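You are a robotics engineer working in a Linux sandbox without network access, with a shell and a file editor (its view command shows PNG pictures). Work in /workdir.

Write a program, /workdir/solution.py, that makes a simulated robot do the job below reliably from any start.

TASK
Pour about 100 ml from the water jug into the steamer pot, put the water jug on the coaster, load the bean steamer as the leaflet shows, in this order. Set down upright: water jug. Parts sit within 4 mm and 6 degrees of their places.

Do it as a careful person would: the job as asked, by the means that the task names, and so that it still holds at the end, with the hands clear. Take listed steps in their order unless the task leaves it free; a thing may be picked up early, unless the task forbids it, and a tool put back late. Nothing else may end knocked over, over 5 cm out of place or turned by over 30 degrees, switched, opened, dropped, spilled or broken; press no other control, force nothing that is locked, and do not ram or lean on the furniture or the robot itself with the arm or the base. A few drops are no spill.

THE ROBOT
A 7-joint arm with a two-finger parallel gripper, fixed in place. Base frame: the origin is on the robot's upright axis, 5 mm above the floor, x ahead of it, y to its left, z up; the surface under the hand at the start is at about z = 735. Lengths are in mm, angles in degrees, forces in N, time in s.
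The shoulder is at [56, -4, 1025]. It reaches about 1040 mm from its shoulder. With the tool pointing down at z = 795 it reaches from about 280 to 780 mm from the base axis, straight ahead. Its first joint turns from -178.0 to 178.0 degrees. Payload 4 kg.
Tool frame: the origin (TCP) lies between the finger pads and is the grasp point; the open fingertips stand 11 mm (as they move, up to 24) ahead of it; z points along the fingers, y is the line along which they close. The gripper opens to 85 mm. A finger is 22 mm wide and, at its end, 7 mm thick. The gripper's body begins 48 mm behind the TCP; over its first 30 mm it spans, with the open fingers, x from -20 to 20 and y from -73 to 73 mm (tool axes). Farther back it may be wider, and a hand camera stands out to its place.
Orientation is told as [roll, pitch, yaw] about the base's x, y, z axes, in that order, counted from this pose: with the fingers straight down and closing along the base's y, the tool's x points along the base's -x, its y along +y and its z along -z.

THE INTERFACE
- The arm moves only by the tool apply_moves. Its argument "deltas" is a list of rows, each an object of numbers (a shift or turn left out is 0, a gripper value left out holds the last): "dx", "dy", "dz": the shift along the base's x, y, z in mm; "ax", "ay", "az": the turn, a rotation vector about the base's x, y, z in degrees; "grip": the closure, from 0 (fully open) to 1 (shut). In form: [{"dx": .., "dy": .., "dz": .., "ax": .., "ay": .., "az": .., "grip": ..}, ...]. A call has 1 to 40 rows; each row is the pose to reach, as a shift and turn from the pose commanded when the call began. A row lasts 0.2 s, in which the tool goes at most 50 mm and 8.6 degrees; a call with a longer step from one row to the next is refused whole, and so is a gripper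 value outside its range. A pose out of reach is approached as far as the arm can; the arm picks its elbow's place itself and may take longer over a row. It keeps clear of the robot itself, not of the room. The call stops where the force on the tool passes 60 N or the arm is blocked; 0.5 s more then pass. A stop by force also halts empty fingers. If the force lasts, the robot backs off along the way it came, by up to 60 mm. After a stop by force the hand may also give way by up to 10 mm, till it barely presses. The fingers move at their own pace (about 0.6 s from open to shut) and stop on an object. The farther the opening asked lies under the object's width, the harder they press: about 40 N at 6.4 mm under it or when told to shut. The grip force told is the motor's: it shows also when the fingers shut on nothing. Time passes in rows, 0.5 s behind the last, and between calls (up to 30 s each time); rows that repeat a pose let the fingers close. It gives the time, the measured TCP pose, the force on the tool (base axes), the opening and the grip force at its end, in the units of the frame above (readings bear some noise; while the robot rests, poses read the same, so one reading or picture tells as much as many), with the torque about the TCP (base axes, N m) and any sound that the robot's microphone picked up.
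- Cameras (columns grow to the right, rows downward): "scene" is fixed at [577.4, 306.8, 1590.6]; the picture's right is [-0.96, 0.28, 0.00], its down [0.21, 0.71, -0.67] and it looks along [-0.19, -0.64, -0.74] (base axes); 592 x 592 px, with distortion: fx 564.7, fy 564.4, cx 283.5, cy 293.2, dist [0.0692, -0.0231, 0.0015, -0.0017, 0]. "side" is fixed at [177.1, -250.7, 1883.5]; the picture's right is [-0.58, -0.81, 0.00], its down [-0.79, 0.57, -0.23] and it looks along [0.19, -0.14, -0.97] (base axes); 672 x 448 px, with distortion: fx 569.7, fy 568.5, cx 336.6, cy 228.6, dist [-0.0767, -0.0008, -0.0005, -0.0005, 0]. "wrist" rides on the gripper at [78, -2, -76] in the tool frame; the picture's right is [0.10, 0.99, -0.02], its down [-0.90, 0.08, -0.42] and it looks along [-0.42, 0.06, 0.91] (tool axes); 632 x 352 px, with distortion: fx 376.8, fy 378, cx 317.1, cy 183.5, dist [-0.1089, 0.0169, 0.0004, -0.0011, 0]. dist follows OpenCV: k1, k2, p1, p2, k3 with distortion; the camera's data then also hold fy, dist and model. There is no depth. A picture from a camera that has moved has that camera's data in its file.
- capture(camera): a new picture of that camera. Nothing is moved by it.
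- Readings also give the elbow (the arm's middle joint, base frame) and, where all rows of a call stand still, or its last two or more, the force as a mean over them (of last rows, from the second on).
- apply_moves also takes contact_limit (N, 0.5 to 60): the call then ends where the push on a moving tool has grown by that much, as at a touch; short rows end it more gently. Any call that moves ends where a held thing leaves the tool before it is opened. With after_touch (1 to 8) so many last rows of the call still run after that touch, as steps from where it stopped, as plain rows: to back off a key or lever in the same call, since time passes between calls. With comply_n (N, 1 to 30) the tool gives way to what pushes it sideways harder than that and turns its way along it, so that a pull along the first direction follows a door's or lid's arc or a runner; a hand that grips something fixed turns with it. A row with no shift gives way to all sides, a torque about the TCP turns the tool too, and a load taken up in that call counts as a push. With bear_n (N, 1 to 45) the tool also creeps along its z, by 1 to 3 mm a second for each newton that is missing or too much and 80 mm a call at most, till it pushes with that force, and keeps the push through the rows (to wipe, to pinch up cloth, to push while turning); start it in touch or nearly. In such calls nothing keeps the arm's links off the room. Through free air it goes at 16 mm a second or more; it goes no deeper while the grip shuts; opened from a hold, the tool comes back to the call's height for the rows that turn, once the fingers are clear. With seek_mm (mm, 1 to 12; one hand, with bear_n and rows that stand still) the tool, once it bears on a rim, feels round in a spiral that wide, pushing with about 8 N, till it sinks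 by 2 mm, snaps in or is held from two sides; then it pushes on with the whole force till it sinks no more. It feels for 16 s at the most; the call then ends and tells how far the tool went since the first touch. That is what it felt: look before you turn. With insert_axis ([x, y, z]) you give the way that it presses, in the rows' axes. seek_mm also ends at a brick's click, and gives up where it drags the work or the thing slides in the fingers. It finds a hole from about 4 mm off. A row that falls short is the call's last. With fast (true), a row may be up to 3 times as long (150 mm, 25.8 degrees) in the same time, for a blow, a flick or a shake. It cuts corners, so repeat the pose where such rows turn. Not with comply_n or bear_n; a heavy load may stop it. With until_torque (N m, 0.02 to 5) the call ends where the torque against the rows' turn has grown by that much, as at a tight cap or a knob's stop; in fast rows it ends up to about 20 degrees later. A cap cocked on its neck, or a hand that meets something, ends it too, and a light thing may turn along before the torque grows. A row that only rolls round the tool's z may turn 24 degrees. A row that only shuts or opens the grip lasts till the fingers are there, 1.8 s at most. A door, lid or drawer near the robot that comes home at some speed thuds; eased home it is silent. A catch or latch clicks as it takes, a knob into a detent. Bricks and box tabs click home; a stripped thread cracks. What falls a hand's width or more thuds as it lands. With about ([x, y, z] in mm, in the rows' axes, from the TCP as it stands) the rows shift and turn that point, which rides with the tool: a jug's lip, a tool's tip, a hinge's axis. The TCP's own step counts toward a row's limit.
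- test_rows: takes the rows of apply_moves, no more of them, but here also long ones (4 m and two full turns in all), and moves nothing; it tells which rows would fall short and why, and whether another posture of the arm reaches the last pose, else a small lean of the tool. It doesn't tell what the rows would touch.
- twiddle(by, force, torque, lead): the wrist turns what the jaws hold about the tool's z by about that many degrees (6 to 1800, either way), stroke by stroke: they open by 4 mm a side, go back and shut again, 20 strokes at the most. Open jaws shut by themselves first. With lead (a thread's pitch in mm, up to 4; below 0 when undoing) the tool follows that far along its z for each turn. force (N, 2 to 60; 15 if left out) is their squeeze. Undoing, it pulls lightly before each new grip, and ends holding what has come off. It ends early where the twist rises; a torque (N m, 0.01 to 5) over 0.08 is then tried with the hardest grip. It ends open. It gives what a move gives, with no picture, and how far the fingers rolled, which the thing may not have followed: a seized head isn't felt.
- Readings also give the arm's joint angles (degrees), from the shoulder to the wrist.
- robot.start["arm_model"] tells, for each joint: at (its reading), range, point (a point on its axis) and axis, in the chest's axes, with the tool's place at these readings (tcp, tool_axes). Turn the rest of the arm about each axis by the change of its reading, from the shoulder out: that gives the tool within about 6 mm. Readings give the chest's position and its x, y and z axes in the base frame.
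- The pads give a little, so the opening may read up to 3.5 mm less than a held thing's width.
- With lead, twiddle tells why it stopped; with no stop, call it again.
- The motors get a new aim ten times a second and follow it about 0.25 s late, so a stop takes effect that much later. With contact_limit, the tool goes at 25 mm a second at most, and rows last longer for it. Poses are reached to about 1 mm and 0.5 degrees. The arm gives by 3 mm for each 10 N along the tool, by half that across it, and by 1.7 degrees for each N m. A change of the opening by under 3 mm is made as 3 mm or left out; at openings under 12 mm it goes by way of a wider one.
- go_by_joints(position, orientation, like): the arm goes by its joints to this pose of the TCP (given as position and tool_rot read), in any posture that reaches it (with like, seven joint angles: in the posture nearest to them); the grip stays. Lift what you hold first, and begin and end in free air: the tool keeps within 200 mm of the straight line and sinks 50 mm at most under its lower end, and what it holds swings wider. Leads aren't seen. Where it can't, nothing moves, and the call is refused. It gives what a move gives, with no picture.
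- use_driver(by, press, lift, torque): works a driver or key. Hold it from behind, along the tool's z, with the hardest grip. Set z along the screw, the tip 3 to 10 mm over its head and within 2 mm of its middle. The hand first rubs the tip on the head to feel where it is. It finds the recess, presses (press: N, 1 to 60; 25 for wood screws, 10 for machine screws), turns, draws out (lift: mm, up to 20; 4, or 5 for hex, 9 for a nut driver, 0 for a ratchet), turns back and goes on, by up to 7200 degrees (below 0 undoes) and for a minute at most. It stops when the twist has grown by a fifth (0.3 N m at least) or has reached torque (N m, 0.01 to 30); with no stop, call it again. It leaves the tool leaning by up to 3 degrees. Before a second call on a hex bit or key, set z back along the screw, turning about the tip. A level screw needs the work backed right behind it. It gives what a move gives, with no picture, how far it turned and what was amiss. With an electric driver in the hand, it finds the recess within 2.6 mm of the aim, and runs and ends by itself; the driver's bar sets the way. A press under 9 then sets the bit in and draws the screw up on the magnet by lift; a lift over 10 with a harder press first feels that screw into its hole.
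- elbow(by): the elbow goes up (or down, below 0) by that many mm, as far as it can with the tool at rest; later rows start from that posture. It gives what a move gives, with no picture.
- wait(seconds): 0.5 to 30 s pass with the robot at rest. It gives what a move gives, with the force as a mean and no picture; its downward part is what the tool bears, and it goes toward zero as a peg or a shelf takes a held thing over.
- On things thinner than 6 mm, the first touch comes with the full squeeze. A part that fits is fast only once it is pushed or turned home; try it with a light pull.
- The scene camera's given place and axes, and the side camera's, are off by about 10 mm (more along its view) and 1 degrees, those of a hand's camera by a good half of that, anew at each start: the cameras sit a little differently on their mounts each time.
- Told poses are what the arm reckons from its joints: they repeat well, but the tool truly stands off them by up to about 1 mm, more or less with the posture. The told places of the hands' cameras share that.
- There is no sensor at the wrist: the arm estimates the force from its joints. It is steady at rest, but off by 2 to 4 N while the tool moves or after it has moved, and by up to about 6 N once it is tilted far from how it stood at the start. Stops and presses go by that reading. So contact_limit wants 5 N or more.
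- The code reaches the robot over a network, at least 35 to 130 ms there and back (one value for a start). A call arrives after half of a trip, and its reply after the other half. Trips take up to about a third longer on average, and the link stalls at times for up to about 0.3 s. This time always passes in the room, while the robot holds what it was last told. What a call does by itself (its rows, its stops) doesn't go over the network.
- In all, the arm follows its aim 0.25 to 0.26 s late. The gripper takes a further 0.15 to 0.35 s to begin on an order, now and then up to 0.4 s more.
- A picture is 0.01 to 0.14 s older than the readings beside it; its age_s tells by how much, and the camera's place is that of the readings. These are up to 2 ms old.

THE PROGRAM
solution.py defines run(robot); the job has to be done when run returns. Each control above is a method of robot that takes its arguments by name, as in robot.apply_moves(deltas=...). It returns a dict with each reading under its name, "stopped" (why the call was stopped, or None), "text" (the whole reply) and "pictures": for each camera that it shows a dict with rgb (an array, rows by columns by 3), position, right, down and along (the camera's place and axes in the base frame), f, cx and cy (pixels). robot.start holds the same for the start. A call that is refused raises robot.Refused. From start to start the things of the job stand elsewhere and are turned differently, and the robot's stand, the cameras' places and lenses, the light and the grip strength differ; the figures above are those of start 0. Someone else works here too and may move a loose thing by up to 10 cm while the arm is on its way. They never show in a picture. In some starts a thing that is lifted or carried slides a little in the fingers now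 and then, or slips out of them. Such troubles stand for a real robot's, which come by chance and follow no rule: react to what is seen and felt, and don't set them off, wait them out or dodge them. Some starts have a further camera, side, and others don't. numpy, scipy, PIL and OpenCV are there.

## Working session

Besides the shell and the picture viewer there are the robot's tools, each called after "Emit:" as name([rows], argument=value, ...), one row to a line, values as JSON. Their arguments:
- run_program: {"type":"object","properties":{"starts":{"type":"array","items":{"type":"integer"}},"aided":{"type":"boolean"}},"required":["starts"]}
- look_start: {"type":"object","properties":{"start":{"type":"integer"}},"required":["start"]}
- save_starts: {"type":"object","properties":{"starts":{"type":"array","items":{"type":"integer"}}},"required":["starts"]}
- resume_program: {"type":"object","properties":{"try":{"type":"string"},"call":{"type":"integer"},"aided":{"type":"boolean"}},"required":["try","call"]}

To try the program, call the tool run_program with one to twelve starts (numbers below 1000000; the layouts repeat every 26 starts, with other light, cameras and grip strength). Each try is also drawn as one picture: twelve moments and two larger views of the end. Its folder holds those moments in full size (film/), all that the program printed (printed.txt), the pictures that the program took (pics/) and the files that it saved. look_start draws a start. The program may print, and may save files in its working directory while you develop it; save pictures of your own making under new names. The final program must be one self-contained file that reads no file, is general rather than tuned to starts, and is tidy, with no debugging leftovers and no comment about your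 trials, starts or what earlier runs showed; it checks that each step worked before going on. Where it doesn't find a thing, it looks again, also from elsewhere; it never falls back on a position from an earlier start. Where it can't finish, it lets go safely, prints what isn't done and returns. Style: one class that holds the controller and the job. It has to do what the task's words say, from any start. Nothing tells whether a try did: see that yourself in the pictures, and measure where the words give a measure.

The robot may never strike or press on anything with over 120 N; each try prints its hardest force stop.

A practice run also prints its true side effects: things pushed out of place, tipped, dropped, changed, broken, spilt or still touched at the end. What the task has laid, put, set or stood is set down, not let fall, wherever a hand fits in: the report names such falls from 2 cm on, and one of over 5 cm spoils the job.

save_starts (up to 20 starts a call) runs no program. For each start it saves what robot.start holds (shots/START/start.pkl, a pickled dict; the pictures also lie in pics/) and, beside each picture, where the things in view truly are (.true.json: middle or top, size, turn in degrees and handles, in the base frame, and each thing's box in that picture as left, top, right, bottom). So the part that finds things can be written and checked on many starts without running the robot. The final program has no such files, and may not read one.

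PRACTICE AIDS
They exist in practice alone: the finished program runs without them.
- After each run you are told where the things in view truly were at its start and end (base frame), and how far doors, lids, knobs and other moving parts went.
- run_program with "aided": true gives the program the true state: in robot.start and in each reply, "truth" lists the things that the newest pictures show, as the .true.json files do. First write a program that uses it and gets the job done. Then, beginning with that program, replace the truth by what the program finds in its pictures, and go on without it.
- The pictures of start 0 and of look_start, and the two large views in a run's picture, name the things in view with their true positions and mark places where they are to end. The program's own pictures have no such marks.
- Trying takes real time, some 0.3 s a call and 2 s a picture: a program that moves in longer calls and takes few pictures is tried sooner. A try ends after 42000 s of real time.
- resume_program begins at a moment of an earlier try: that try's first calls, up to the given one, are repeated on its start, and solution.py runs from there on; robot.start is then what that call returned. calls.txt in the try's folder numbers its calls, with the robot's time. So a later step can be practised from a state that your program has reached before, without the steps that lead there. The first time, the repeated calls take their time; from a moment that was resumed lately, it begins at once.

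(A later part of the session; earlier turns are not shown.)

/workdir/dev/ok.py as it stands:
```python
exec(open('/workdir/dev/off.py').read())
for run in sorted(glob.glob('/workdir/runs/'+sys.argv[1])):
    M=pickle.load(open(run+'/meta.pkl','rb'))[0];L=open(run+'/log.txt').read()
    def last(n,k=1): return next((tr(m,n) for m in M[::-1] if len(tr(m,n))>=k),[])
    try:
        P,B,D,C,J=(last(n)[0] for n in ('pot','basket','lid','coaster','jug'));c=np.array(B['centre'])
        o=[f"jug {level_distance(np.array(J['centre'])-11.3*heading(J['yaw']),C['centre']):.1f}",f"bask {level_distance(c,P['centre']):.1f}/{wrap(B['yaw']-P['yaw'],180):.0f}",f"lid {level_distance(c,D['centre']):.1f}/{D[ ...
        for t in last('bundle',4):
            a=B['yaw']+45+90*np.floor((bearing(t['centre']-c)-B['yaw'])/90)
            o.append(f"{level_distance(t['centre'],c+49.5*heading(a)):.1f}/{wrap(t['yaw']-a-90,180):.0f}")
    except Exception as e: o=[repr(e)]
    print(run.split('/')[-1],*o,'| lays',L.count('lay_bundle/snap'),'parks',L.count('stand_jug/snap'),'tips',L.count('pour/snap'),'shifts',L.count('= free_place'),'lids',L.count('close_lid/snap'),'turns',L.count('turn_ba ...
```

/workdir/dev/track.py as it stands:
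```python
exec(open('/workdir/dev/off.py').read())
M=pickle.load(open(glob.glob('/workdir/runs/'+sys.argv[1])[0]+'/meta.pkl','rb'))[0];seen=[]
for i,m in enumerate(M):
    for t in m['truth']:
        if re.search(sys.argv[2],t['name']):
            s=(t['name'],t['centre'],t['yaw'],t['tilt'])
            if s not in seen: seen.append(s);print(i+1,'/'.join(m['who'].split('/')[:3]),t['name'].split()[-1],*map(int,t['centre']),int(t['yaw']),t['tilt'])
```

Emit:
run_program(starts=[208,183,184,185,186,188,189,190,191,195,196,197], aided=true)

```text
start 208: the program ran to its end; ended at 810 s after 435 calls; force stops 0; side effects: none; picture: runs/033_start208/film.png
truly, at the start (base frame, mm): water jug middle [229.0, -774.0, 782.0], turned -112.0 degrees; steamer pot middle [445.0, -456.0, 770.0], turned -123.0 degrees; coaster middle [119.0, -694.0, 738.0], turned -101.0 degrees; steamer basket middle [591.0, -297.0, 765.0], turned -108.0 degrees; steamer lid middle [695.0, -135.0, 763.0], turned -127.0 degrees; steamer divider middle [281.0, -637.0, 763.0], turned 150.0 degrees; steamer divider middle [262.0, -662.0, 763.0], turned 150.0 degrees; green bean bundle middle [91.0, -528.0, 746.0], turned -101.0 degrees; green bean bundle middle [293.0, -553.0, 754.0], turned -58.0 degrees; green bean bundle middle [143.0, -768.0, 746.0], turned -178.0 degrees; green bean bundle middle [163.0, -481.0, 746.0], turned 151.0 degrees
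truly, at the end (base frame, mm): water jug middle [109.0, -693.0, 788.0], turned 174.0 degrees; steamer pot middle [445.0, -456.0, 770.0], turned -123.0 degrees; coaster middle [120.0, -698.0, 738.0], turned -101.0 degrees; steamer basket middle [445.0, -456.0, 825.0], turned -123.0 degrees; steamer lid middle [446.0, -456.0, 876.0], turned -165.0 degrees; steamer divider middle [445.0, -456.0, 819.0], turned 57.0 degrees; steamer divider middle [445.0, -456.0, 819.0], turned 147.0 degrees; green bean bundle middle [434.0, -409.0, 810.0], turned 12.0 degrees; green bean bundle middle [455.0, -504.0, 810.0], turned 12.0 degrees; green bean bundle middle [396.0, -465.0, 810.0], turned -78.0 degrees; green bean bundle middle [493.0, -447.0, 810.0], turned 101.0 degrees; small cutting board middle [291.0, -619.0, 746.0], turned -120.0 degrees
The water is poured, the jug is on the coaster and the steamer is loaded.

start 183: the program ran to its end; ended at 798 s after 446 calls; force stops 0; side effects: none; picture: runs/033_start183/film.png
truly, at the start (base frame, mm): water jug middle [671.0, -376.0, 778.0], turned -77.0 degrees; steamer pot middle [625.0, 33.0, 766.0], turned -81.0 degrees; coaster middle [532.0, -361.0, 734.0], turned -105.0 degrees; steamer basket middle [626.0, 219.0, 761.0], turned -108.0 degrees; steamer lid middle [539.0, 430.0, 759.0], turned -110.0 degrees; steamer divider middle [610.0, -184.0, 759.0], turned -174.0 degrees; steamer divider middle [599.0, -226.0, 759.0], turned 173.0 degrees; green bean bundle middle [444.0, -156.0, 742.0], turned -91.0 degrees; green bean bundle middle [545.0, -118.0, 750.0], turned 98.0 degrees; green bean bundle middle [710.0, -119.0, 750.0], turned -48.0 degrees; green bean bundle middle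 [755.0, -349.0, 742.0], turned 126.0 degrees
truly, at the end (base frame, mm): water jug middle [521.0, -365.0, 784.0], turned -163.0 degrees; steamer pot middle [625.0, 33.0, 766.0], turned -81.0 degrees; coaster middle [533.0, -361.0, 734.0], turned -105.0 degrees; steamer basket middle [625.0, 34.0, 821.0], turned -81.0 degrees; steamer lid middle [625.0, 33.0, 872.0], turned -148.0 degrees; steamer divider middle [624.0, 34.0, 815.0], turned 99.0 degrees; steamer divider middle [624.0, 34.0, 815.0], turned -171.0 degrees; green bean bundle middle [665.0, 5.0, 806.0], turned 54.0 degrees; green bean bundle middle [583.0, 62.0, 806.0], turned -126.0 degrees; green bean bundle middle [652.0, 74.0, 806.0], turned -36.0 degrees; green bean bundle middle [596.0, -7.0, 806.0], turned 144.0 degrees; small cutting board middle [607.0, -165.0, 742.0], turned -97.0 degrees
The water is poured, the jug is on the coaster and the steamer is loaded.

start 184: the program ran to its end; ended at 763 s after 424 calls; force stops 0; side effects: none; picture: runs/033_start184/film.png
truly, at the start (base frame, mm): water jug middle [250.0, -777.0, 797.0], turned -151.0 degrees; steamer pot middle [493.0, -457.0, 784.0], turned -136.0 degrees; coaster middle [169.0, -687.0, 752.0], turned -126.0 degrees; steamer basket middle [614.0, -302.0, 779.0], turned -114.0 degrees; steamer lid middle [759.0, -144.0, 777.0], turned -133.0 degrees; steamer divider middle [310.0, -610.0, 777.0], turned 148.0 degrees; steamer divider middle [276.0, -634.0, 777.0], turned 132.0 degrees; green bean bundle middle [381.0, -865.0, 760.0], turned -160.0 degrees; green bean bundle middle [311.0, -243.0, 760.0], turned -175.0 degrees; green bean bundle middle [57.0, -672.0, 760.0], turned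 172.0 degrees; green bean bundle middle [187.0, -457.0, 760.0], turned 108.0 degrees
truly, at the end (base frame, mm): water jug middle [159.0, -690.0, 803.0], turned -179.0 degrees; steamer pot middle [494.0, -457.0, 784.0], turned -136.0 degrees; coaster middle [169.0, -687.0, 752.0], turned -126.0 degrees; steamer basket middle [495.0, -458.0, 839.0], turned -136.0 degrees; steamer lid middle [496.0, -459.0, 890.0], turned -166.0 degrees; steamer divider middle [496.0, -458.0, 833.0], turned 44.0 degrees; steamer divider middle [496.0, -459.0, 833.0], turned 134.0 degrees; green bean bundle middle [545.0, -460.0, 824.0], turned 89.0 degrees; green bean bundle middle [494.0, -508.0, 824.0], turned 179.0 degrees; green bean bundle middle [446.0, -457.0, 824.0], turned -91.0 degrees; green bean bundle middle [496.0, -409.0, 824.0], turned 180.0 degrees; small cutting board middle [321.0, -592.0, 760.0], turned -137.0 degrees
The water is poured, the jug is on the coaster and the steamer is loaded.

start 185: the program ran to its end; ended at 798 s after 451 calls; force stops 0; side effects: none; picture: runs/033_start185/film.png
truly, at the start (base frame, mm): water jug middle [601.0, -478.0, 792.0], turned -134.0 degrees; steamer pot middle [586.0, -84.0, 779.0], turned -106.0 degrees; coaster middle [428.0, -425.0, 747.0], turned -116.0 degrees; steamer basket middle [591.0, 134.0, 774.0], turned -92.0 degrees; steamer lid middle [596.0, 319.0, 773.0], turned -94.0 degrees; steamer divider middle [531.0, -289.0, 772.0], turned 164.0 degrees; steamer divider middle [520.0, -329.0, 772.0], turned 151.0 degrees; green bean bundle middle [488.0, -383.0, 756.0], turned -26.0 degrees; green bean bundle middle [516.0, -594.0, 756.0], turned -18.0 degrees; green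 bean bundle middle [431.0, -75.0, 756.0], turned -67.0 degrees; green bean bundle middle [684.0, -355.0, 756.0], turned -74.0 degrees; small cutting board middle [536.0, -270.0, 755.0], turned -106.0 degrees
truly, at the end (base frame, mm): water jug middle [417.0, -425.0, 798.0], turned 177.0 degrees; steamer pot middle [587.0, -84.0, 779.0], turned -106.0 degrees; coaster middle [428.0, -425.0, 747.0], turned -116.0 degrees; steamer basket middle [588.0, -84.0, 834.0], turned -107.0 degrees; steamer lid middle [590.0, -85.0, 886.0], turned -134.0 degrees; steamer divider middle [588.0, -85.0, 828.0], turned -107.0 degrees; steamer divider middle [588.0, -84.0, 828.0], turned 163.0 degrees; green bean bundle middle [564.0, -41.0, 820.0], turned 28.0 degrees; green bean bundle middle [633.0, -59.0, 820.0], turned 118.0 degrees; green bean bundle middle [545.0, -106.0, 820.0], turned -61.0 degrees; green bean bundle middle [612.0, -128.0, 820.0], turned -152.0 degrees; small cutting board middle [536.0, -270.0, 755.0], turned -106.0 degrees
The water is poured, the jug is on the coaster and the steamer is loaded.

start 186: the program ran to its end; ended at 691 s after 403 calls; force stops 0; side effects: none; picture: runs/033_start186/film.png
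truly, at the start (base frame, mm): water jug middle [666.0, -467.0, 785.0], turned -110.0 degrees; steamer pot middle [658.0, -69.0, 773.0], turned -110.0 degrees; coaster middle [525.0, -433.0, 741.0], turned -93.0 degrees; steamer basket middle [636.0, 153.0, 768.0], turned -82.0 degrees; steamer lid middle [659.0, 362.0, 766.0], turned -94.0 degrees; steamer divider middle [620.0, -297.0, 766.0], turned 170.0 degrees; steamer divider middle [613.0, -339.0, 766.0], turned 170.0 degrees; green bean bundle middle [420.0, -465.0, 749.0], turned -64.0 degrees; green bean bundle middle [484.0, -550.0, 749.0], turned 11.0 degrees; green bean bundle middle [435.0, -191.0, 749.0], turned 148.0 degrees; green bean bundle middle [391.0, -263.0, 749.0], turned -38.0 degrees
truly, at the end (base frame, mm): water jug middle [517.0, -442.0, 791.0], turned -138.0 degrees; steamer pot middle [658.0, -69.0, 773.0], turned -110.0 degrees; coaster middle [525.0, -433.0, 741.0], turned -93.0 degrees; steamer basket middle [659.0, -70.0, 828.0], turned -109.0 degrees; steamer lid middle [661.0, -71.0, 879.0], turned -132.0 degrees; steamer divider middle [659.0, -71.0, 822.0], turned -109.0 degrees; steamer divider middle [659.0, -70.0, 822.0], turned 161.0 degrees; green bean bundle middle [680.0, -114.0, 813.0], turned 26.0 degrees; green bean bundle middle [703.0, -48.0, 813.0], turned -63.0 degrees; green bean bundle middle [637.0, -26.0, 813.0], turned -153.0 degrees; green bean bundle middle [614.0, -91.0, 813.0], turned -64.0 degrees; small cutting board middle [623.0, -279.0, 749.0], turned -100.0 degrees
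The water is poured, the jug is on the coaster and the steamer is loaded.

start 188: the program ran to its end; ended at 770 s after 429 calls; force stops 0; side effects: none; picture: runs/033_start188/film.png
truly, at the start (base frame, mm): water jug middle [614.0, -503.0, 789.0], turned -152.0 degrees; steamer pot middle [564.0, -84.0, 776.0], turned -117.0 degrees; coaster middle [429.0, -461.0, 744.0], turned -87.0 degrees; steamer basket middle [616.0, 121.0, 771.0], turned -94.0 degrees; steamer lid middle [634.0, 339.0, 770.0], turned -90.0 degrees; steamer divider middle [567.0, -314.0, 769.0], turned 172.0 degrees; steamer divider middle [561.0, -355.0, 769.0], turned 172.0 degrees; green bean bundle middle [379.0, -419.0, 756.0], turned -20.0 degrees; green bean bundle middle [351.0, -293.0, 753.0], turned -108.0 degrees; green bean bundle middle [661.0, -272.0, 761.0], turned -25.0 degrees; green bean bundle middle [718.0, -355.0, 753.0], turned -160.0 degrees
truly, at the end (base frame, mm): water jug middle [417.0, -462.0, 795.0], turned -177.0 degrees; steamer pot middle [564.0, -84.0, 776.0], turned -117.0 degrees; coaster middle [429.0, -461.0, 744.0], turned -87.0 degrees; steamer basket middle [565.0, -84.0, 831.0], turned -117.0 degrees; steamer lid middle [565.0, -84.0, 883.0], turned -130.0 degrees; steamer divider middle [564.0, -84.0, 826.0], turned -117.0 degrees; steamer divider middle [564.0, -84.0, 826.0], turned 153.0 degrees; green bean bundle middle [549.0, -37.0, 817.0], turned 18.0 degrees; green bean bundle middle [580.0, -130.0, 817.0], turned 18.0 degrees; green bean bundle middle [517.0, -99.0, 817.0], turned -72.0 degrees; green bean bundle middle [612.0, -68.0, 817.0], turned -72.0 degrees; small cutting board middle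 [570.0, -294.0, 752.0], turned -98.0 degrees
The water is poured, the jug is on the coaster and the steamer is loaded.

start 189: the program ran to its end; ended at 679 s after 387 calls; force stops 0; side effects: none; picture: runs/033_start189/film.png
truly, at the start (base frame, mm): water jug middle [611.0, -493.0, 787.0], turned -124.0 degrees; steamer pot middle [581.0, -99.0, 775.0], turned -88.0 degrees; coaster middle [467.0, -473.0, 743.0], turned -125.0 degrees; steamer basket middle [607.0, 111.0, 770.0], turned -113.0 degrees; steamer lid middle [677.0, 318.0, 768.0], turned -124.0 degrees; steamer divider middle [534.0, -325.0, 768.0], turned 169.0 degrees; steamer divider middle [535.0, -368.0, 768.0], turned 170.0 degrees; green bean bundle middle [380.0, -228.0, 751.0], turned 23.0 degrees; green bean bundle middle [527.0, -563.0, 751.0], turned -95.0 degrees; green bean bundle middle [611.0, -283.0, 759.0], turned 24.0 degrees; green bean bundle middle [702.0, -271.0, 751.0], turned -37.0 degrees
truly, at the end (base frame, mm): water jug middle [459.0, -477.0, 793.0], turned -167.0 degrees; steamer pot middle [583.0, -99.0, 775.0], turned -88.0 degrees; coaster middle [468.0, -473.0, 743.0], turned -125.0 degrees; steamer basket middle [584.0, -99.0, 830.0], turned -88.0 degrees; steamer lid middle [585.0, -98.0, 881.0], turned -161.0 degrees; steamer divider middle [585.0, -98.0, 824.0], turned 92.0 degrees; steamer divider middle [584.0, -98.0, 824.0], turned -178.0 degrees; green bean bundle middle [551.0, -134.0, 815.0], turned -43.0 degrees; green bean bundle middle [619.0, -63.0, 815.0], turned -43.0 degrees; green bean bundle middle [620.0, -133.0, 815.0], turned 47.0 degrees; green bean bundle middle [549.0, -65.0, 815.0], turned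 47.0 degrees; small cutting board middle [551.0, -308.0, 751.0], turned -115.0 degrees
The water is poured, the jug is on the coaster and the steamer is loaded.

start 190: the program ran to its end; ended at 767 s after 442 calls; force stops 0; side effects: none; picture: runs/033_start190/film.png
truly, at the start (base frame, mm): water jug middle [648.0, -298.0, 779.0], turned -102.0 degrees; steamer pot middle [674.0, 104.0, 767.0], turned -80.0 degrees; coaster middle [522.0, -262.0, 735.0], turned -83.0 degrees; steamer basket middle [654.0, 284.0, 762.0], turned -92.0 degrees; steamer lid middle [699.0, 519.0, 760.0], turned -69.0 degrees; steamer divider middle [613.0, -106.0, 760.0], turned -10.0 degrees; steamer divider middle [597.0, -159.0, 760.0], turned 171.0 degrees; green bean bundle middle [766.0, -48.0, 743.0], turned 149.0 degrees; green bean bundle middle [838.0, -277.0, 743.0], turned 64.0 degrees; green bean bundle middle [658.0, -40.0, 751.0], turned 137.0 degrees; green bean bundle middle [463.0, 24.0, 743.0], turned -65.0 degrees; small cutting board middle [607.0, -98.0, 743.0], turned -99.0 degrees
truly, at the end (base frame, mm): water jug middle [515.0, -265.0, 785.0], turned -170.0 degrees; steamer pot middle [674.0, 104.0, 767.0], turned -80.0 degrees; coaster middle [524.0, -264.0, 735.0], turned -83.0 degrees; steamer basket middle [676.0, 103.0, 822.0], turned -80.0 degrees; steamer lid middle [676.0, 103.0, 873.0], turned -99.0 degrees; steamer divider middle [676.0, 104.0, 816.0], turned -80.0 degrees; steamer divider middle [676.0, 104.0, 816.0], turned -170.0 degrees; green bean bundle middle [647.0, 63.0, 807.0], turned -35.0 degrees; green bean bundle middle [702.0, 145.0, 807.0], turned 145.0 degrees; green bean bundle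 middle [717.0, 75.0, 807.0], turned 55.0 degrees; green bean bundle middle [635.0, 131.0, 807.0], turned -124.0 degrees; small cutting board middle [607.0, -98.0, 743.0], turned -99.0 degrees
Trying to set the basket on the pot: the basket isn't where it was seen.
The water is poured, the jug is on the coaster and the steamer is loaded.

start 191: the program ran to its end; ended at 846 s after 474 calls; force stops 0; side effects: none; picture: runs/033_start191/film.png
truly, at the start (base frame, mm): water jug middle [629.0, -515.0, 789.0], turned -98.0 degrees; steamer pot middle [592.0, -118.0, 776.0], turned -92.0 degrees; coaster middle [494.0, -465.0, 744.0], turned -108.0 degrees; steamer basket middle [635.0, 76.0, 771.0], turned -109.0 degrees; steamer lid middle [625.0, 316.0, 770.0], turned -121.0 degrees; steamer divider middle [550.0, -316.0, 769.0], turned 166.0 degrees; steamer divider middle [540.0, -357.0, 769.0], turned 166.0 degrees; green bean bundle middle [563.0, -515.0, 753.0], turned -132.0 degrees; green bean bundle middle [378.0, -272.0, 753.0], turned -44.0 degrees; green bean bundle middle [390.0, -443.0, 753.0], turned -167.0 degrees; green bean bundle middle [737.0, -402.0, 753.0], turned 126.0 degrees; small cutting board middle [554.0, -297.0, 752.0], turned -104.0 degrees
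truly, at the end (base frame, mm): water jug middle [485.0, -474.0, 795.0], turned -142.0 degrees; steamer pot middle [593.0, -117.0, 776.0], turned -91.0 degrees; coaster middle [494.0, -465.0, 744.0], turned -108.0 degrees; steamer basket middle [594.0, -117.0, 831.0], turned -91.0 degrees; steamer lid middle [595.0, -117.0, 883.0], turned -163.0 degrees; steamer divider middle [595.0, -117.0, 825.0], turned 89.0 degrees; steamer divider middle [595.0, -117.0, 825.0], turned 179.0 degrees; green bean bundle middle [559.0, -151.0, 817.0], turned -46.0 degrees; green bean bundle middle [629.0, -152.0, 817.0], turned 44.0 degrees; green bean bundle middle [630.0, -83.0, 817.0], turned -46.0 degrees; green bean bundle middle [560.0, -82.0, 817.0], turned -136.0 degrees; small cutting board middle [554.0, -297.0, 752.0], turned -104.0 degrees
The water is poured, the jug is on the coaster and the steamer is loaded.

start 195: the program ran to its end; ended at 767 s after 437 calls; force stops 0; side effects: none; picture: runs/033_start195/film.png
truly, at the start (base frame, mm): water jug middle [687.0, -534.0, 785.0], turned -83.0 degrees; steamer pot middle [650.0, -143.0, 773.0], turned -75.0 degrees; coaster middle [511.0, -546.0, 741.0], turned -127.0 degrees; steamer basket middle [664.0, 47.0, 768.0], turned -77.0 degrees; steamer lid middle [666.0, 264.0, 766.0], turned -72.0 degrees; steamer divider middle [624.0, -372.0, 766.0], turned -179.0 degrees; steamer divider middle [624.0, -414.0, 766.0], turned -179.0 degrees; green bean bundle middle [478.0, -193.0, 749.0], turned -89.0 degrees; green bean bundle middle [429.0, -382.0, 749.0], turned -140.0 degrees; green bean bundle middle [526.0, -306.0, 757.0], turned -25.0 degrees; green bean bundle middle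 [802.0, -420.0, 749.0], turned 179.0 degrees
truly, at the end (base frame, mm): water jug middle [500.0, -552.0, 791.0], turned -146.0 degrees; steamer pot middle [650.0, -143.0, 773.0], turned -75.0 degrees; coaster middle [511.0, -546.0, 741.0], turned -127.0 degrees; steamer basket middle [651.0, -144.0, 828.0], turned -75.0 degrees; steamer lid middle [653.0, -144.0, 879.0], turned -110.0 degrees; steamer divider middle [651.0, -143.0, 822.0], turned 105.0 degrees; steamer divider middle [651.0, -143.0, 822.0], turned 15.0 degrees; green bean bundle middle [695.0, -168.0, 813.0], turned -120.0 degrees; green bean bundle middle [608.0, -120.0, 813.0], turned -120.0 degrees; green bean bundle middle [675.0, -100.0, 813.0], turned -30.0 degrees; green bean bundle middle [628.0, -187.0, 813.0], turned 151.0 degrees; small cutting board middle [624.0, -352.0, 749.0], turned -89.0 degrees
The water is poured, the jug is on the coaster and the steamer is loaded.

start 196: the program ran to its end; ended at 903 s after 497 calls; force stops 1, the hardest at 60 N; side effects: none; picture: runs/033_start196/film.png
truly, at the start (base frame, mm): water jug middle [167.0, -792.0, 781.0], turned -134.0 degrees; steamer pot middle [414.0, -504.0, 768.0], turned -153.0 degrees; coaster middle [72.0, -680.0, 736.0], turned -144.0 degrees; steamer basket middle [499.0, -329.0, 763.0], turned -125.0 degrees; steamer lid middle [678.0, -166.0, 762.0], turned -140.0 degrees; steamer divider middle [243.0, -631.0, 761.0], turned 136.0 degrees; steamer divider middle [214.0, -661.0, 761.0], turned 136.0 degrees; green bean bundle middle [323.0, -644.0, 753.0], turned 81.0 degrees; green bean bundle middle [-6.0, -738.0, 745.0], turned -3.0 degrees; green bean bundle middle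 [118.0, -626.0, 745.0], turned -40.0 degrees; green bean bundle middle [106.0, -498.0, 745.0], turned -69.0 degrees
truly, at the end (base frame, mm): water jug middle [60.0, -681.0, 787.0], turned 176.0 degrees; steamer pot middle [417.0, -507.0, 768.0], turned -155.0 degrees; coaster middle [72.0, -680.0, 736.0], turned -144.0 degrees; steamer basket middle [418.0, -507.0, 823.0], turned -151.0 degrees; steamer lid middle [417.0, -508.0, 875.0], turned 178.0 degrees; steamer divider middle [418.0, -507.0, 817.0], turned -151.0 degrees; steamer divider middle [419.0, -507.0, 817.0], turned 119.0 degrees; green bean bundle middle [432.0, -462.0, 809.0], turned 163.0 degrees; green bean bundle middle [371.0, -493.0, 809.0], turned -106.0 degrees; green bean bundle middle [465.0, -522.0, 809.0], turned -105.0 degrees; green bean bundle middle [403.0, -556.0, 809.0], turned -18.0 degrees; small cutting board middle [257.0, -617.0, 744.0], turned -134.0 degrees
The water is poured, the jug is on the coaster and the steamer is loaded.

start 197: the program ran to its end; ended at 964 s after 505 calls; force stops 0; side effects: none; picture: runs/033_start197/film.png
truly, at the start (base frame, mm): water jug middle [679.0, -436.0, 784.0], turned -70.0 degrees; steamer pot middle [661.0, -34.0, 772.0], turned -113.0 degrees; coaster middle [521.0, -433.0, 740.0], turned -117.0 degrees; steamer basket middle [649.0, 172.0, 767.0], turned -87.0 degrees; steamer lid middle [677.0, 376.0, 765.0], turned -85.0 degrees; steamer divider middle [600.0, -265.0, 765.0], turned 170.0 degrees; steamer divider middle [592.0, -306.0, 765.0], turned 170.0 degrees; green bean bundle middle [423.0, -248.0, 748.0], turned -140.0 degrees; green bean bundle middle [478.0, -76.0, 748.0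], turned -85.0 degrees; green bean bundle middle [772.0, -308.0, 748.0], turned 171.0 degrees; green bean bundle middle [733.0, -164.0, 748.0], turned 1.0 degrees; small cutting board middle [603.0, -245.0, 748.0], turned -100.0 degrees
truly, at the end (base frame, mm): water jug middle [510.0, -438.0, 790.0], turned -158.0 degrees; steamer pot middle [663.0, -35.0, 772.0], turned -114.0 degrees; coaster middle [521.0, -433.0, 740.0], turned -117.0 degrees; steamer basket middle [662.0, -36.0, 827.0], turned -112.0 degrees; steamer lid middle [662.0, -36.0, 878.0], turned -120.0 degrees; steamer divider middle [662.0, -36.0, 821.0], turned -112.0 degrees; steamer divider middle [661.0, -36.0, 821.0], turned 158.0 degrees; green bean bundle middle [643.0, 9.0, 812.0], turned -156.0 degrees; green bean bundle middle [616.0, -55.0, 812.0], turned -67.0 degrees; green bean bundle middle [707.0, -17.0, 812.0], turned 114.0 degrees; green bean bundle middle [681.0, -82.0, 812.0], turned -157.0 degrees; small cutting board middle [603.0, -246.0, 748.0], turned -100.0 degrees
Trying to lay in the second bundle: a move ended early (out of reach).
The water is poured, the jug is on the coaster and the steamer is loaded.
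```

```bash
cd /workdir; python3 dev/ok.py '033*'; grep -n "STOP" runs/033_start196/log.txt | grep -v "changed by as" | cut -c1-420; grep -n "out of reach" -B7 runs/033_start197/log.txt | cut -c1-220
```

```text
033_start183 jug 1.4 bask 1.0/0 lid 1.0/0 beans 0.1/0 2.2/0 2.1/0 1.0/0 | lays 4 parks 1 tips 1 shifts 1 lids 1 turns 0
033_start184 jug 3.1 bask 1.4/0 lid 1.4/0 beans 1.2/0 0.5/0 0.5/0 0.5/1 | lays 4 parks 1 tips 1 shifts 1 lids 1 turns 0
033_start185 jug 0.7 bask 1.0/-1 lid 2.2/0 beans 1.0/0 2.2/0 1.4/1 0.8/0 | lays 4 parks 1 tips 1 shifts 2 lids 1 turns 0
033_start186 jug 1.5 bask 1.4/1 lid 2.2/0 beans 0.9/0 0.6/1 0.6/1 0.9/0 | lays 4 parks 1 tips 1 shifts 0 lids 1 turns 0
033_start188 jug 0.8 bask 1.0/0 lid 0.0/0 beans 0.7/0 1.1/0 1.0/0 0.7/0 | lays 4 parks 1 tips 1 shifts 1 lids 1 turns 0
033_start189 jug 2.5 bask 1.0/0 lid 1.4/0 beans 1.4/0 1.3/0 0.3/0 1.2/0 | lays 4 parks 1 tips 1 shifts 0 lids 1 turns 0
033_start190 jug 2.3 bask 2.2/0 lid 0.0/0 beans 0.8/0 2.8/0 0.6/0 0.6/1 | lays 4 parks 1 tips 1 shifts 1 lids 1 turns 0
033_start191 jug 2.0 bask 1.0/0 lid 1.0/0 beans 0.7/0 0.9/0 0.6/0 0.7/0 | lays 4 parks 1 tips 1 shifts 2 lids 1 turns 0
033_start195 jug 1.7 bask 1.4/0 lid 2.0/0 beans 1.4/0 0.8/0 1.4/0 1.8/1 | lays 4 parks 1 tips 1 shifts 1 lids 1 turns 0
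033_start196 jug 1.9 bask 1.0/4 lid 1.4/0 beans 2.6/-1 0.7/0 1.5/1 2.0/-2 | lays 4 parks 1 tips 1 shifts 2 lids 1 turns 0
033_start197 jug 0.9 bask 1.4/2 lid 0.0/0 beans 0.7/1 0.6/0 0.7/1 0.6/0 | lays 4 parks 1 tips 1 shifts 2 lids 1 turns 0
033_start208 jug 3.8 bask 0.0/0 lid 1.0/0 beans 1.6/0 0.5/0 1.4/0 1.4/-1 | lays 4 parks 1 tips 1 shifts 1 lids 1 turns 0
553:#374 load_bundle/lay_bundle/lower/feel/glide t 682.7 [404.2, -550.3, 828.2] [11.8, -0.1, 161.6] F [0.0, -1.1, 0.5] w 23.2 21.3 q [-51, 52, 5, 65, 6, 55, 32] STOP stopped in row 24: the force on the tool passed its limit at 60 N (the readings are from after the stop); the commanded pose is now the measured one  
473-#324 load_bundle/take_bundle/take/glide t 610.0 [733.2, -176.5, 810.3] [12.0, -0.1, 1.3] F [-1.4, 2.4, -0.1] w 34.8 0.0 q [-19, 73, 2, 22, -13, 88, -157]   
474-#325 load_bundle/take_bundle/take/feel/glide t 613.4 [733.5, -167.5, 765.5] [12.0, -0.1, 1.3] F [-0.4, 1.0, 0.6] w 34.8 0.1 q [-18, 74, 2, 27, -13, 82, -156]   
475-#326 load_bundle/take_bundle/take/set_opening t 614.8 [733.4, -167.7, 765.6] [12.0, -0.1, 0.8] F [-0.1, 2.0, 0.2] w 23.2 10.1 q [-18, 74, 2, 27, -14, 81, -157]   
476-  = take second bundle None <[ 733.4 -163.8  747.8] 1.3 q0.59>err [ 0.4  0.2 -0.2] 0.3 tilt 0
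477-#327 load_bundle/take_bundle/glide t 616.9 [733.4, -173.1, 805.7] [12.0, -0.1, 0.8] F [0.0, 0.8, 0.3] w 23.2 10.7 q [-19, 73, 3, 24, -14, 87, -158]   
478-#328 load_bundle/lay_bundle/travel/glide t 619.1 [685.3, -160.5, 951.2] [12.0, -0.1, 0.7] F [-1.2, 1.5, -0.9] w 23.2 10.2 q [-18, 56, 3, 34, -14, 93, -158]   
479-#329 load_bundle/lay_bundle/travel/sweep t 622.8 [685.5, -130.8, 949.8] [11.1, -0.1, 72.8] F [-1.4, 3.1, -0.3] w 23.2 10.5 q [-12, 71, -8, 1, 7, 118, -95]   
480:PRINT Trying to lay in the second bundle: a move ended early (out of reach).
```

```bash
cd /workdir; sed -n 540,566p runs/033_start196/log.txt | cut -c1-200; python3 dev/track.py 033_start196 'pot|basket' | tail -12; grep -n "twist_of\|strayed" runs/033_start196/log.txt | grep "=" | cut -c1-100
```

```text
#365 load_bundle/take_bundle/take/glide t 662.5 [119.6, -495.0, 805.7] [12.0, -0.2, 111.6] F [1.1, -1.1, 2.5] w 35.2 0.1 q [-65, 41, 16, 97, 1, 40, 8]   
#366 load_bundle/take_bundle/take/feel/glide t 665.9 [110.4, -497.9, 761.9] [12.0, -0.2, 111.6] F [2.2, -1.2, 0.1] w 35.2 0.0 q [-66, 46, 16, 98, 0, 34, 9]   
#367 load_bundle/take_bundle/take/set_opening t 667.1 [110.9, -498.3, 762.1] [11.9, 0.4, 111.7] F [4.0, -2.2, -0.7] w 23.2 21.1 q [-66, 46, 16, 98, 0, 33, 9]   
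  = take second bundle None <[ 107.2 -499.3  743.6] 111.6 q0.58>err [ 1.2 -1.3 -1.4] 0.6 tilt 0
#368 load_bundle/take_bundle/glide t 669.1 [115.7, -496.1, 801.3] [11.9, 0.3, 111.7] F [0.4, 0.0, 0.5] w 23.2 20.6 q [-65, 41, 16, 98, 1, 39, 9]   
#369 load_bundle/lay_bundle/travel/glide t 671.4 [114.9, -495.8, 947.3] [11.9, 0.3, 111.7] F [0.1, -1.5, 0.9] w 23.2 20.8 q [-64, 29, 18, 88, 2, 60, 11]   
#370 load_bundle/lay_bundle/travel/sweep t 674.2 [404.1, -549.9, 946.6] [11.8, -0.1, 161.7] F [0.7, -1.2, 1.2] w 23.2 20.8 q [-51, 46, 4, 56, 6, 71, 34]   
#371 load_bundle/lay_bundle/travel/glide t 675.8 [402.8, -550.1, 894.2] [12.2, 0.0, 161.5] F [1.8, 0.1, 1.6] w 23.2 21.0 q [-51, 48, 5, 62, 6, 62, 33]   
#372 PIC60 load_bundle/lay_bundle/snap
  = INHAND  second bundle [-0.2  0.1  1.2] tilt 0
  = see_basket fit_divided_basket <[ 416.  -506.7  792.1] 116.8 q0.44> 
  = slide_seen  0.00 
#373 load_bundle/lay_bundle/glide t 677.0 [402.9, -549.3, 890.2] [11.8, -0.1, 161.5] F [0.6, -0.4, 1.5] w 23.2 20.8 q [-51, 48, 4, 62, 6, 62, 33]   
#374 load_bundle/lay_bundle/lower/feel/glide t 682.7 [404.2, -550.3, 828.2] [11.8, -0.1, 161.6] F [0.0, -1.1, 0.5] w 23.2 21.3 q [-51, 52, 5, 65, 6, 55, 32] STOP stopped in row 24: the force on the to
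  = lower  2.24 
#375 load_bundle/lay_bundle/release/set_opening t 683.7 [404.2, -550.4, 828.5] [11.8, 0.0, 161.6] F [-0.2, -1.8, 1.0] w 28.0 0.0 q [-51, 52, 5, 65, 6, 55, 32]   
#376 load_bundle/lay_bundle/release/withdraw/glide t 686.5 [407.9, -538.8, 887.5] [11.8, 0.0, 161.6] F [1.5, -2.3, 0.8] w 28.0 0.1 q [-50, 47, 5, 64, 6, 61, 32]   
#377 load_bundle/locate/inspect_bundle/look/picture_from/travel/glide t 688.1 [408.3, -538.9, 947.2] [11.8, 0.0, 161.6] F [0.7, -0.9, 0.5] w 28.0 0.1 q [-50, 45, 5, 58, 6, 70, 33]   
#378 load_bundle/locate/inspect_bundle/look/picture_from/travel/sweep t 690.5 [373.2, -515.1, 947.3] [0.0, 26.0, 121.5] F [-0.7, -2.4, 1.0] w 28.0 0.0 q [-53, 28, 8, 94, -8, 31, 7]   
#379 load_bundle/locate/inspect_bundle/look/picture_from/travel/glide t 691.9 [373.8, -515.1, 914.7] [0.0, 25.9, 121.6] F [0.5, -1.9, 1.5] w 28.0 0.0 q [-53, 31, 7, 96, -9, 27, 8]   
#380 load_bundle/locate/inspect_bundle/look/picture_from/set_opening t 693.5 [374.0, -515.6, 914.5] [-0.2, 25.6, 121.9] F [0.0, -2.3, 0.5] w 85.1 0.0 q [-54, 31, 7, 95, -9, 27, 9]   
#381 PIC61 load_bundle/locate/inspect_bundle/look/picture_from/snap
  = inspect_bundle settle <[ 323.8 -647.   746.1] 81.1 q0.54> moved [-1.2  2.4  0. ] 1.1
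  = inspect_bundle settle <[ 371.  -491.6  807.4] 73.8 q0.54> moved [-0.5  0.3  0. ] -6.2
  = inspect_bundle settle <[ 404.3 -550.3  807.4] 151.0 q0.38> moved [1.2 0.1 0. ] 1.0
  = inspect_bundle settle <[ 372.4 -518.2  807.4] 114.0 q0.19> moved [-2.1  6.8  0. ] -6.0
  = inspect_bundle settle <[ 345.3 -530.4  807.4] 113.5 q0.15> moved [-0.8  6.6  0. ] -6.5
1 calibrate_camera/survey/picture_from pot 414 -504 768 -153 0
1 calibrate_camera/survey/picture_from basket 499 -329 763 -125 0
43 stack_basket/snap basket 414 -504 852 -153 1
44 stack_basket/snap basket 415 -504 841 -153 0
45 stack_basket/locate/inspect_basket pot 414 -505 768 -153 0
45 stack_basket/locate/inspect_basket basket 415 -505 823 -153 0
49 insert_divider/locate/inspect_divider basket 415 -506 823 -153 0
61 load_bundle/locate/inspect_bundle pot 416 -507 768 -155 0
61 load_bundle/locate/inspect_bundle basket 416 -507 823 -152 0
65 load_bundle/locate/inspect_bundle basket 416 -508 823 -152 0
77 cover_load/close_lid/locate pot 417 -507 768 -155 0
77 cover_load/close_lid/locate basket 418 -507 823 -151 0
708:  = strayed_bundles settle <[ 372.3 -493.5  807.4] -106.2 q0.54> moved [1.2 1.1 0. ] 0.2
709:  = strayed_bundles settle <[ 403.8 -555.2  807.4] -19.0 q0.56> moved [-0.8  0.8  0. ] -2.6
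710:  = strayed_bundles settle <[ 433.3 -463.   807.4] -16.6 q0.52> moved [ 0.8 -2.   0. ] -0.3
711:  = strayed_bundles settle <[ 466.5 -522.6  807.4] -105.0 q0.56> moved [ 0.5 -0.1  0. ] 1.3
712:  = strayed_bundles  [] 
718:  = twist_of_basket search <[ 415.8 -507.7  838.1] 117.2 q0.74> 
719:  = twist_of_basket search <[ 418.3 -505.7  788.1] 115.5 q0.66> 
720:  = twist_of_basket  3.37 
```

```bash
cd /workdir; sed -n 481,520p runs/033_start197/log.txt | grep -v PIC | cut -c1-170 | head -32
```

```text
#330 let_go/glide t 624.4 [686.6, -130.8, 959.3] [10.3, -0.2, 72.7] F [-1.8, 0.9, -0.9] w 23.2 10.2 q [-12, 70, -10, 1, 9, 118, -95]   
#331 let_go/lower/feel/glide t 629.5 [687.1, -131.0, 885.1] [10.4, 0.0, 72.7] F [-1.0, 1.3, 0.8] w 23.2 10.2 q [-14, 65, -10, 26, 8, 98, -97] STOP stopped in row 22: the 
#332 let_go/lower/feel/glide t 630.9 [687.2, -131.1, 891.4] [10.4, 0.0, 72.7] F [-0.2, 2.3, 0.8] w 23.2 10.3 q [-14, 65, -10, 25, 8, 99, -97]   
#333 let_go/lower/feel/glide t 632.6 [687.4, -130.9, 884.1] [10.4, 0.0, 72.7] F [-0.3, 1.7, 1.6] w 23.2 10.6 q [-14, 65, -10, 26, 8, 98, -97] STOP stopped in row 5: the f
  = lower  118.50 
#334 let_go/release/set_opening t 633.9 [687.4, -131.0, 884.3] [10.4, 0.0, 72.7] F [-0.5, 1.5, 1.7] w 35.2 0.0 q [-14, 65, -10, 26, 8, 98, -97]   
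#335 let_go/release/withdraw/glide t 640.1 [694.4, -133.8, 942.1] [9.7, 0.1, 72.8] F [-1.2, 0.4, 0.1] w 35.2 0.1 q [-12, 73, -81, 1, 80, 116, -97]   
#336 let_go/glide t 641.4 [676.9, -130.2, 953.5] [10.0, -0.2, 72.8] F [-0.9, 1.4, -0.4] w 35.2 0.1 q [-20, 71, -84, 19, 75, 115, -108]   
#337 load_bundle/locate/inspect_bundle/look/picture_from/travel/change_posture/glide t 642.9 [667.8, -128.0, 976.4] [10.0, -0.3, 72.8] F [-0.3, 0.7, -1.9] w 35.2 0.0 q [-
#338 load_bundle/locate/inspect_bundle/look/picture_from/travel/change_posture/go_by_joints t 649.1 [610.0, -23.4, 1045.9] [0.2, 29.9, 177.5] F [-1.4, 2.6, -0.3] w 35.2 0
#339 load_bundle/locate/inspect_bundle/look/picture_from/travel/change_posture/go_by_joints t 654.5 [716.3, -201.2, 976.8] [0.1, 23.9, -113.7] F [0.0, 2.1, 0.3] w 35.2 0.
#340 load_bundle/locate/inspect_bundle/look/picture_from/travel/change_posture/glide t 656.0 [716.8, -200.8, 950.9] [0.0, 23.9, -113.7] F [-2.0, 2.2, 0.3] w 35.2 0.1 q [-
#341 load_bundle/locate/inspect_bundle/look/picture_from/travel/glide t 657.8 [716.6, -202.0, 847.6] [0.0, 23.9, -113.7] F [-0.3, 3.5, 0.3] w 35.2 0.2 q [-28, 64, -2, 39,
#342 load_bundle/locate/inspect_bundle/look/picture_from/set_opening t 659.4 [716.6, -201.5, 848.6] [0.0, 23.9, -113.7] F [-0.5, 2.8, 0.0] w 85.2 0.0 q [-28, 64, -2, 39, 
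  = inspect_bundle settle <[ 593.9 -124.5  750.4] 37.7 q0.53> moved [-3.1  6.3  0. ] -2.3
  = inspect_bundle settle <[ 734.9 -164.4  750.4] 7.6 q0.04> moved [ 1.4 -0.6  0. ] -0.4
  = inspect_bundle settle <[663.3 -80.6 811.7] -2.9 q0.15> moved [-2.7  2.1  0. ] -2.9
  = inspect_bundle settle <[ 649.8 -108.9  811.7] 89.5 q0.15> moved [ 1.8 -0.7  0. ] -0.5
  = inspect_bundle second bundle (<[ 593.9 -124.5  750.4] 37.7 q0.53>, view) err [ 1.9 -0.5  2.4] -0.3 tilt 180
#344 load_bundle/locate/inspect_bundle/look/picture_from/travel/glide t 661.5 [717.1, -201.5, 951.0] [0.0, 23.9, -113.7] F [0.8, 1.1, -2.1] w 85.2 0.1 q [-28, 61, -2, 26,
#345 load_bundle/locate/inspect_bundle/look/picture_from/travel/sweep t 663.8 [556.3, -142.4, 951.2] [0.1, 24.2, -153.2] F [-1.6, 2.4, 0.2] w 85.2 0.1 q [-25, 23, 3, 100,
#346 load_bundle/locate/inspect_bundle/look/picture_from/travel/glide t 665.6 [557.3, -143.3, 851.2] [-0.1, 24.0, -153.1] F [-0.8, 2.0, 1.3] w 85.2 0.0 q [-29, 33, -2, 10
  = inspect_bundle settle <[ 591.9 -124.3  750.4] 37.7 q0.61> moved [ 1.  -1.3  0. ] 7.7
  = inspect_bundle settle <[ 591.9 -124.3  750.4] 37.6 q0.61> moved [-1.9  0.2  0. ] 1.6
  = inspect_bundle settle <[619.2 -51.3 811.7] 122.5 q0.30> moved [ 1.4 -0.2  0. ] 2.5
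  = inspect_bundle settle <[645.3 -88.3 811.7] 141.8 q0.10> moved [0.5 3.2 0. ] 1.8
  = inspect_bundle settle <[608.  -92.4 811.7] 78.1 q0.15> moved [0.7 2.1 0. ] -1.9
  = inspect_bundle second bundle (<[ 591.9 -124.3  750.4] 37.6 q0.61>, view) err [-0.1 -0.3  2.4] -0.4 tilt 180
  = choose second bundle None 
  = choose second bundle (180, -20, 0) 
#348 load_bundle/shift_bundle/take_bundle/take/set_opening t 667.6 [557.3, -143.3, 850.8] [-0.1, 24.0, -153.1] F [-1.1, 2.2, 0.9] w 34.8 0.0 q [-29, 33, -2, 106, -36, 30,
#349 load_bundle/shift_bundle/take_bundle/take/travel/glide t 669.5 [557.8, -142.6, 952.2] [0.0, 24.0, -153.0] F [-0.4, 2.3, -0.2] w 34.8 0.1 q [-24, 24, 4, 99, -30, 46, 
```

```bash
cd /workdir; grep -H "passed its limit" runs/0[123]*/log.txt | sed 's/ t [0-9].*STOP/ /' | cut -c1-190; grep -H "out of reach" runs/0[23]*/log.txt | cut -c1-160; cat runs/0[23]*/log.txt | grep -c "lay_bundle/snap"; sed -n 567,590p runs/033_start196/log.txt | grep -E "second|choose|=====" | cut -c1-160
```

```text
runs/033_start196/log.txt:#374 load_bundle/lay_bundle/lower/feel/glide  stopped in row 24: the force on the tool passed its limit at 60 N (the readings are from after the stop); the commande
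runs/033_start197/log.txt:PRINT Trying to lay in the second bundle: a move ended early (out of reach).
256
  = inspect_bundle second bundle (<[ 402.7 -553.4  807.4] 160.9 q0.58>, view) err [ 1.7  0.6 -1.6] -0.1 tilt 0
===== 9 lay in the third bundle call 381
  = choose third bundle (180, 0, 11.92) 
```

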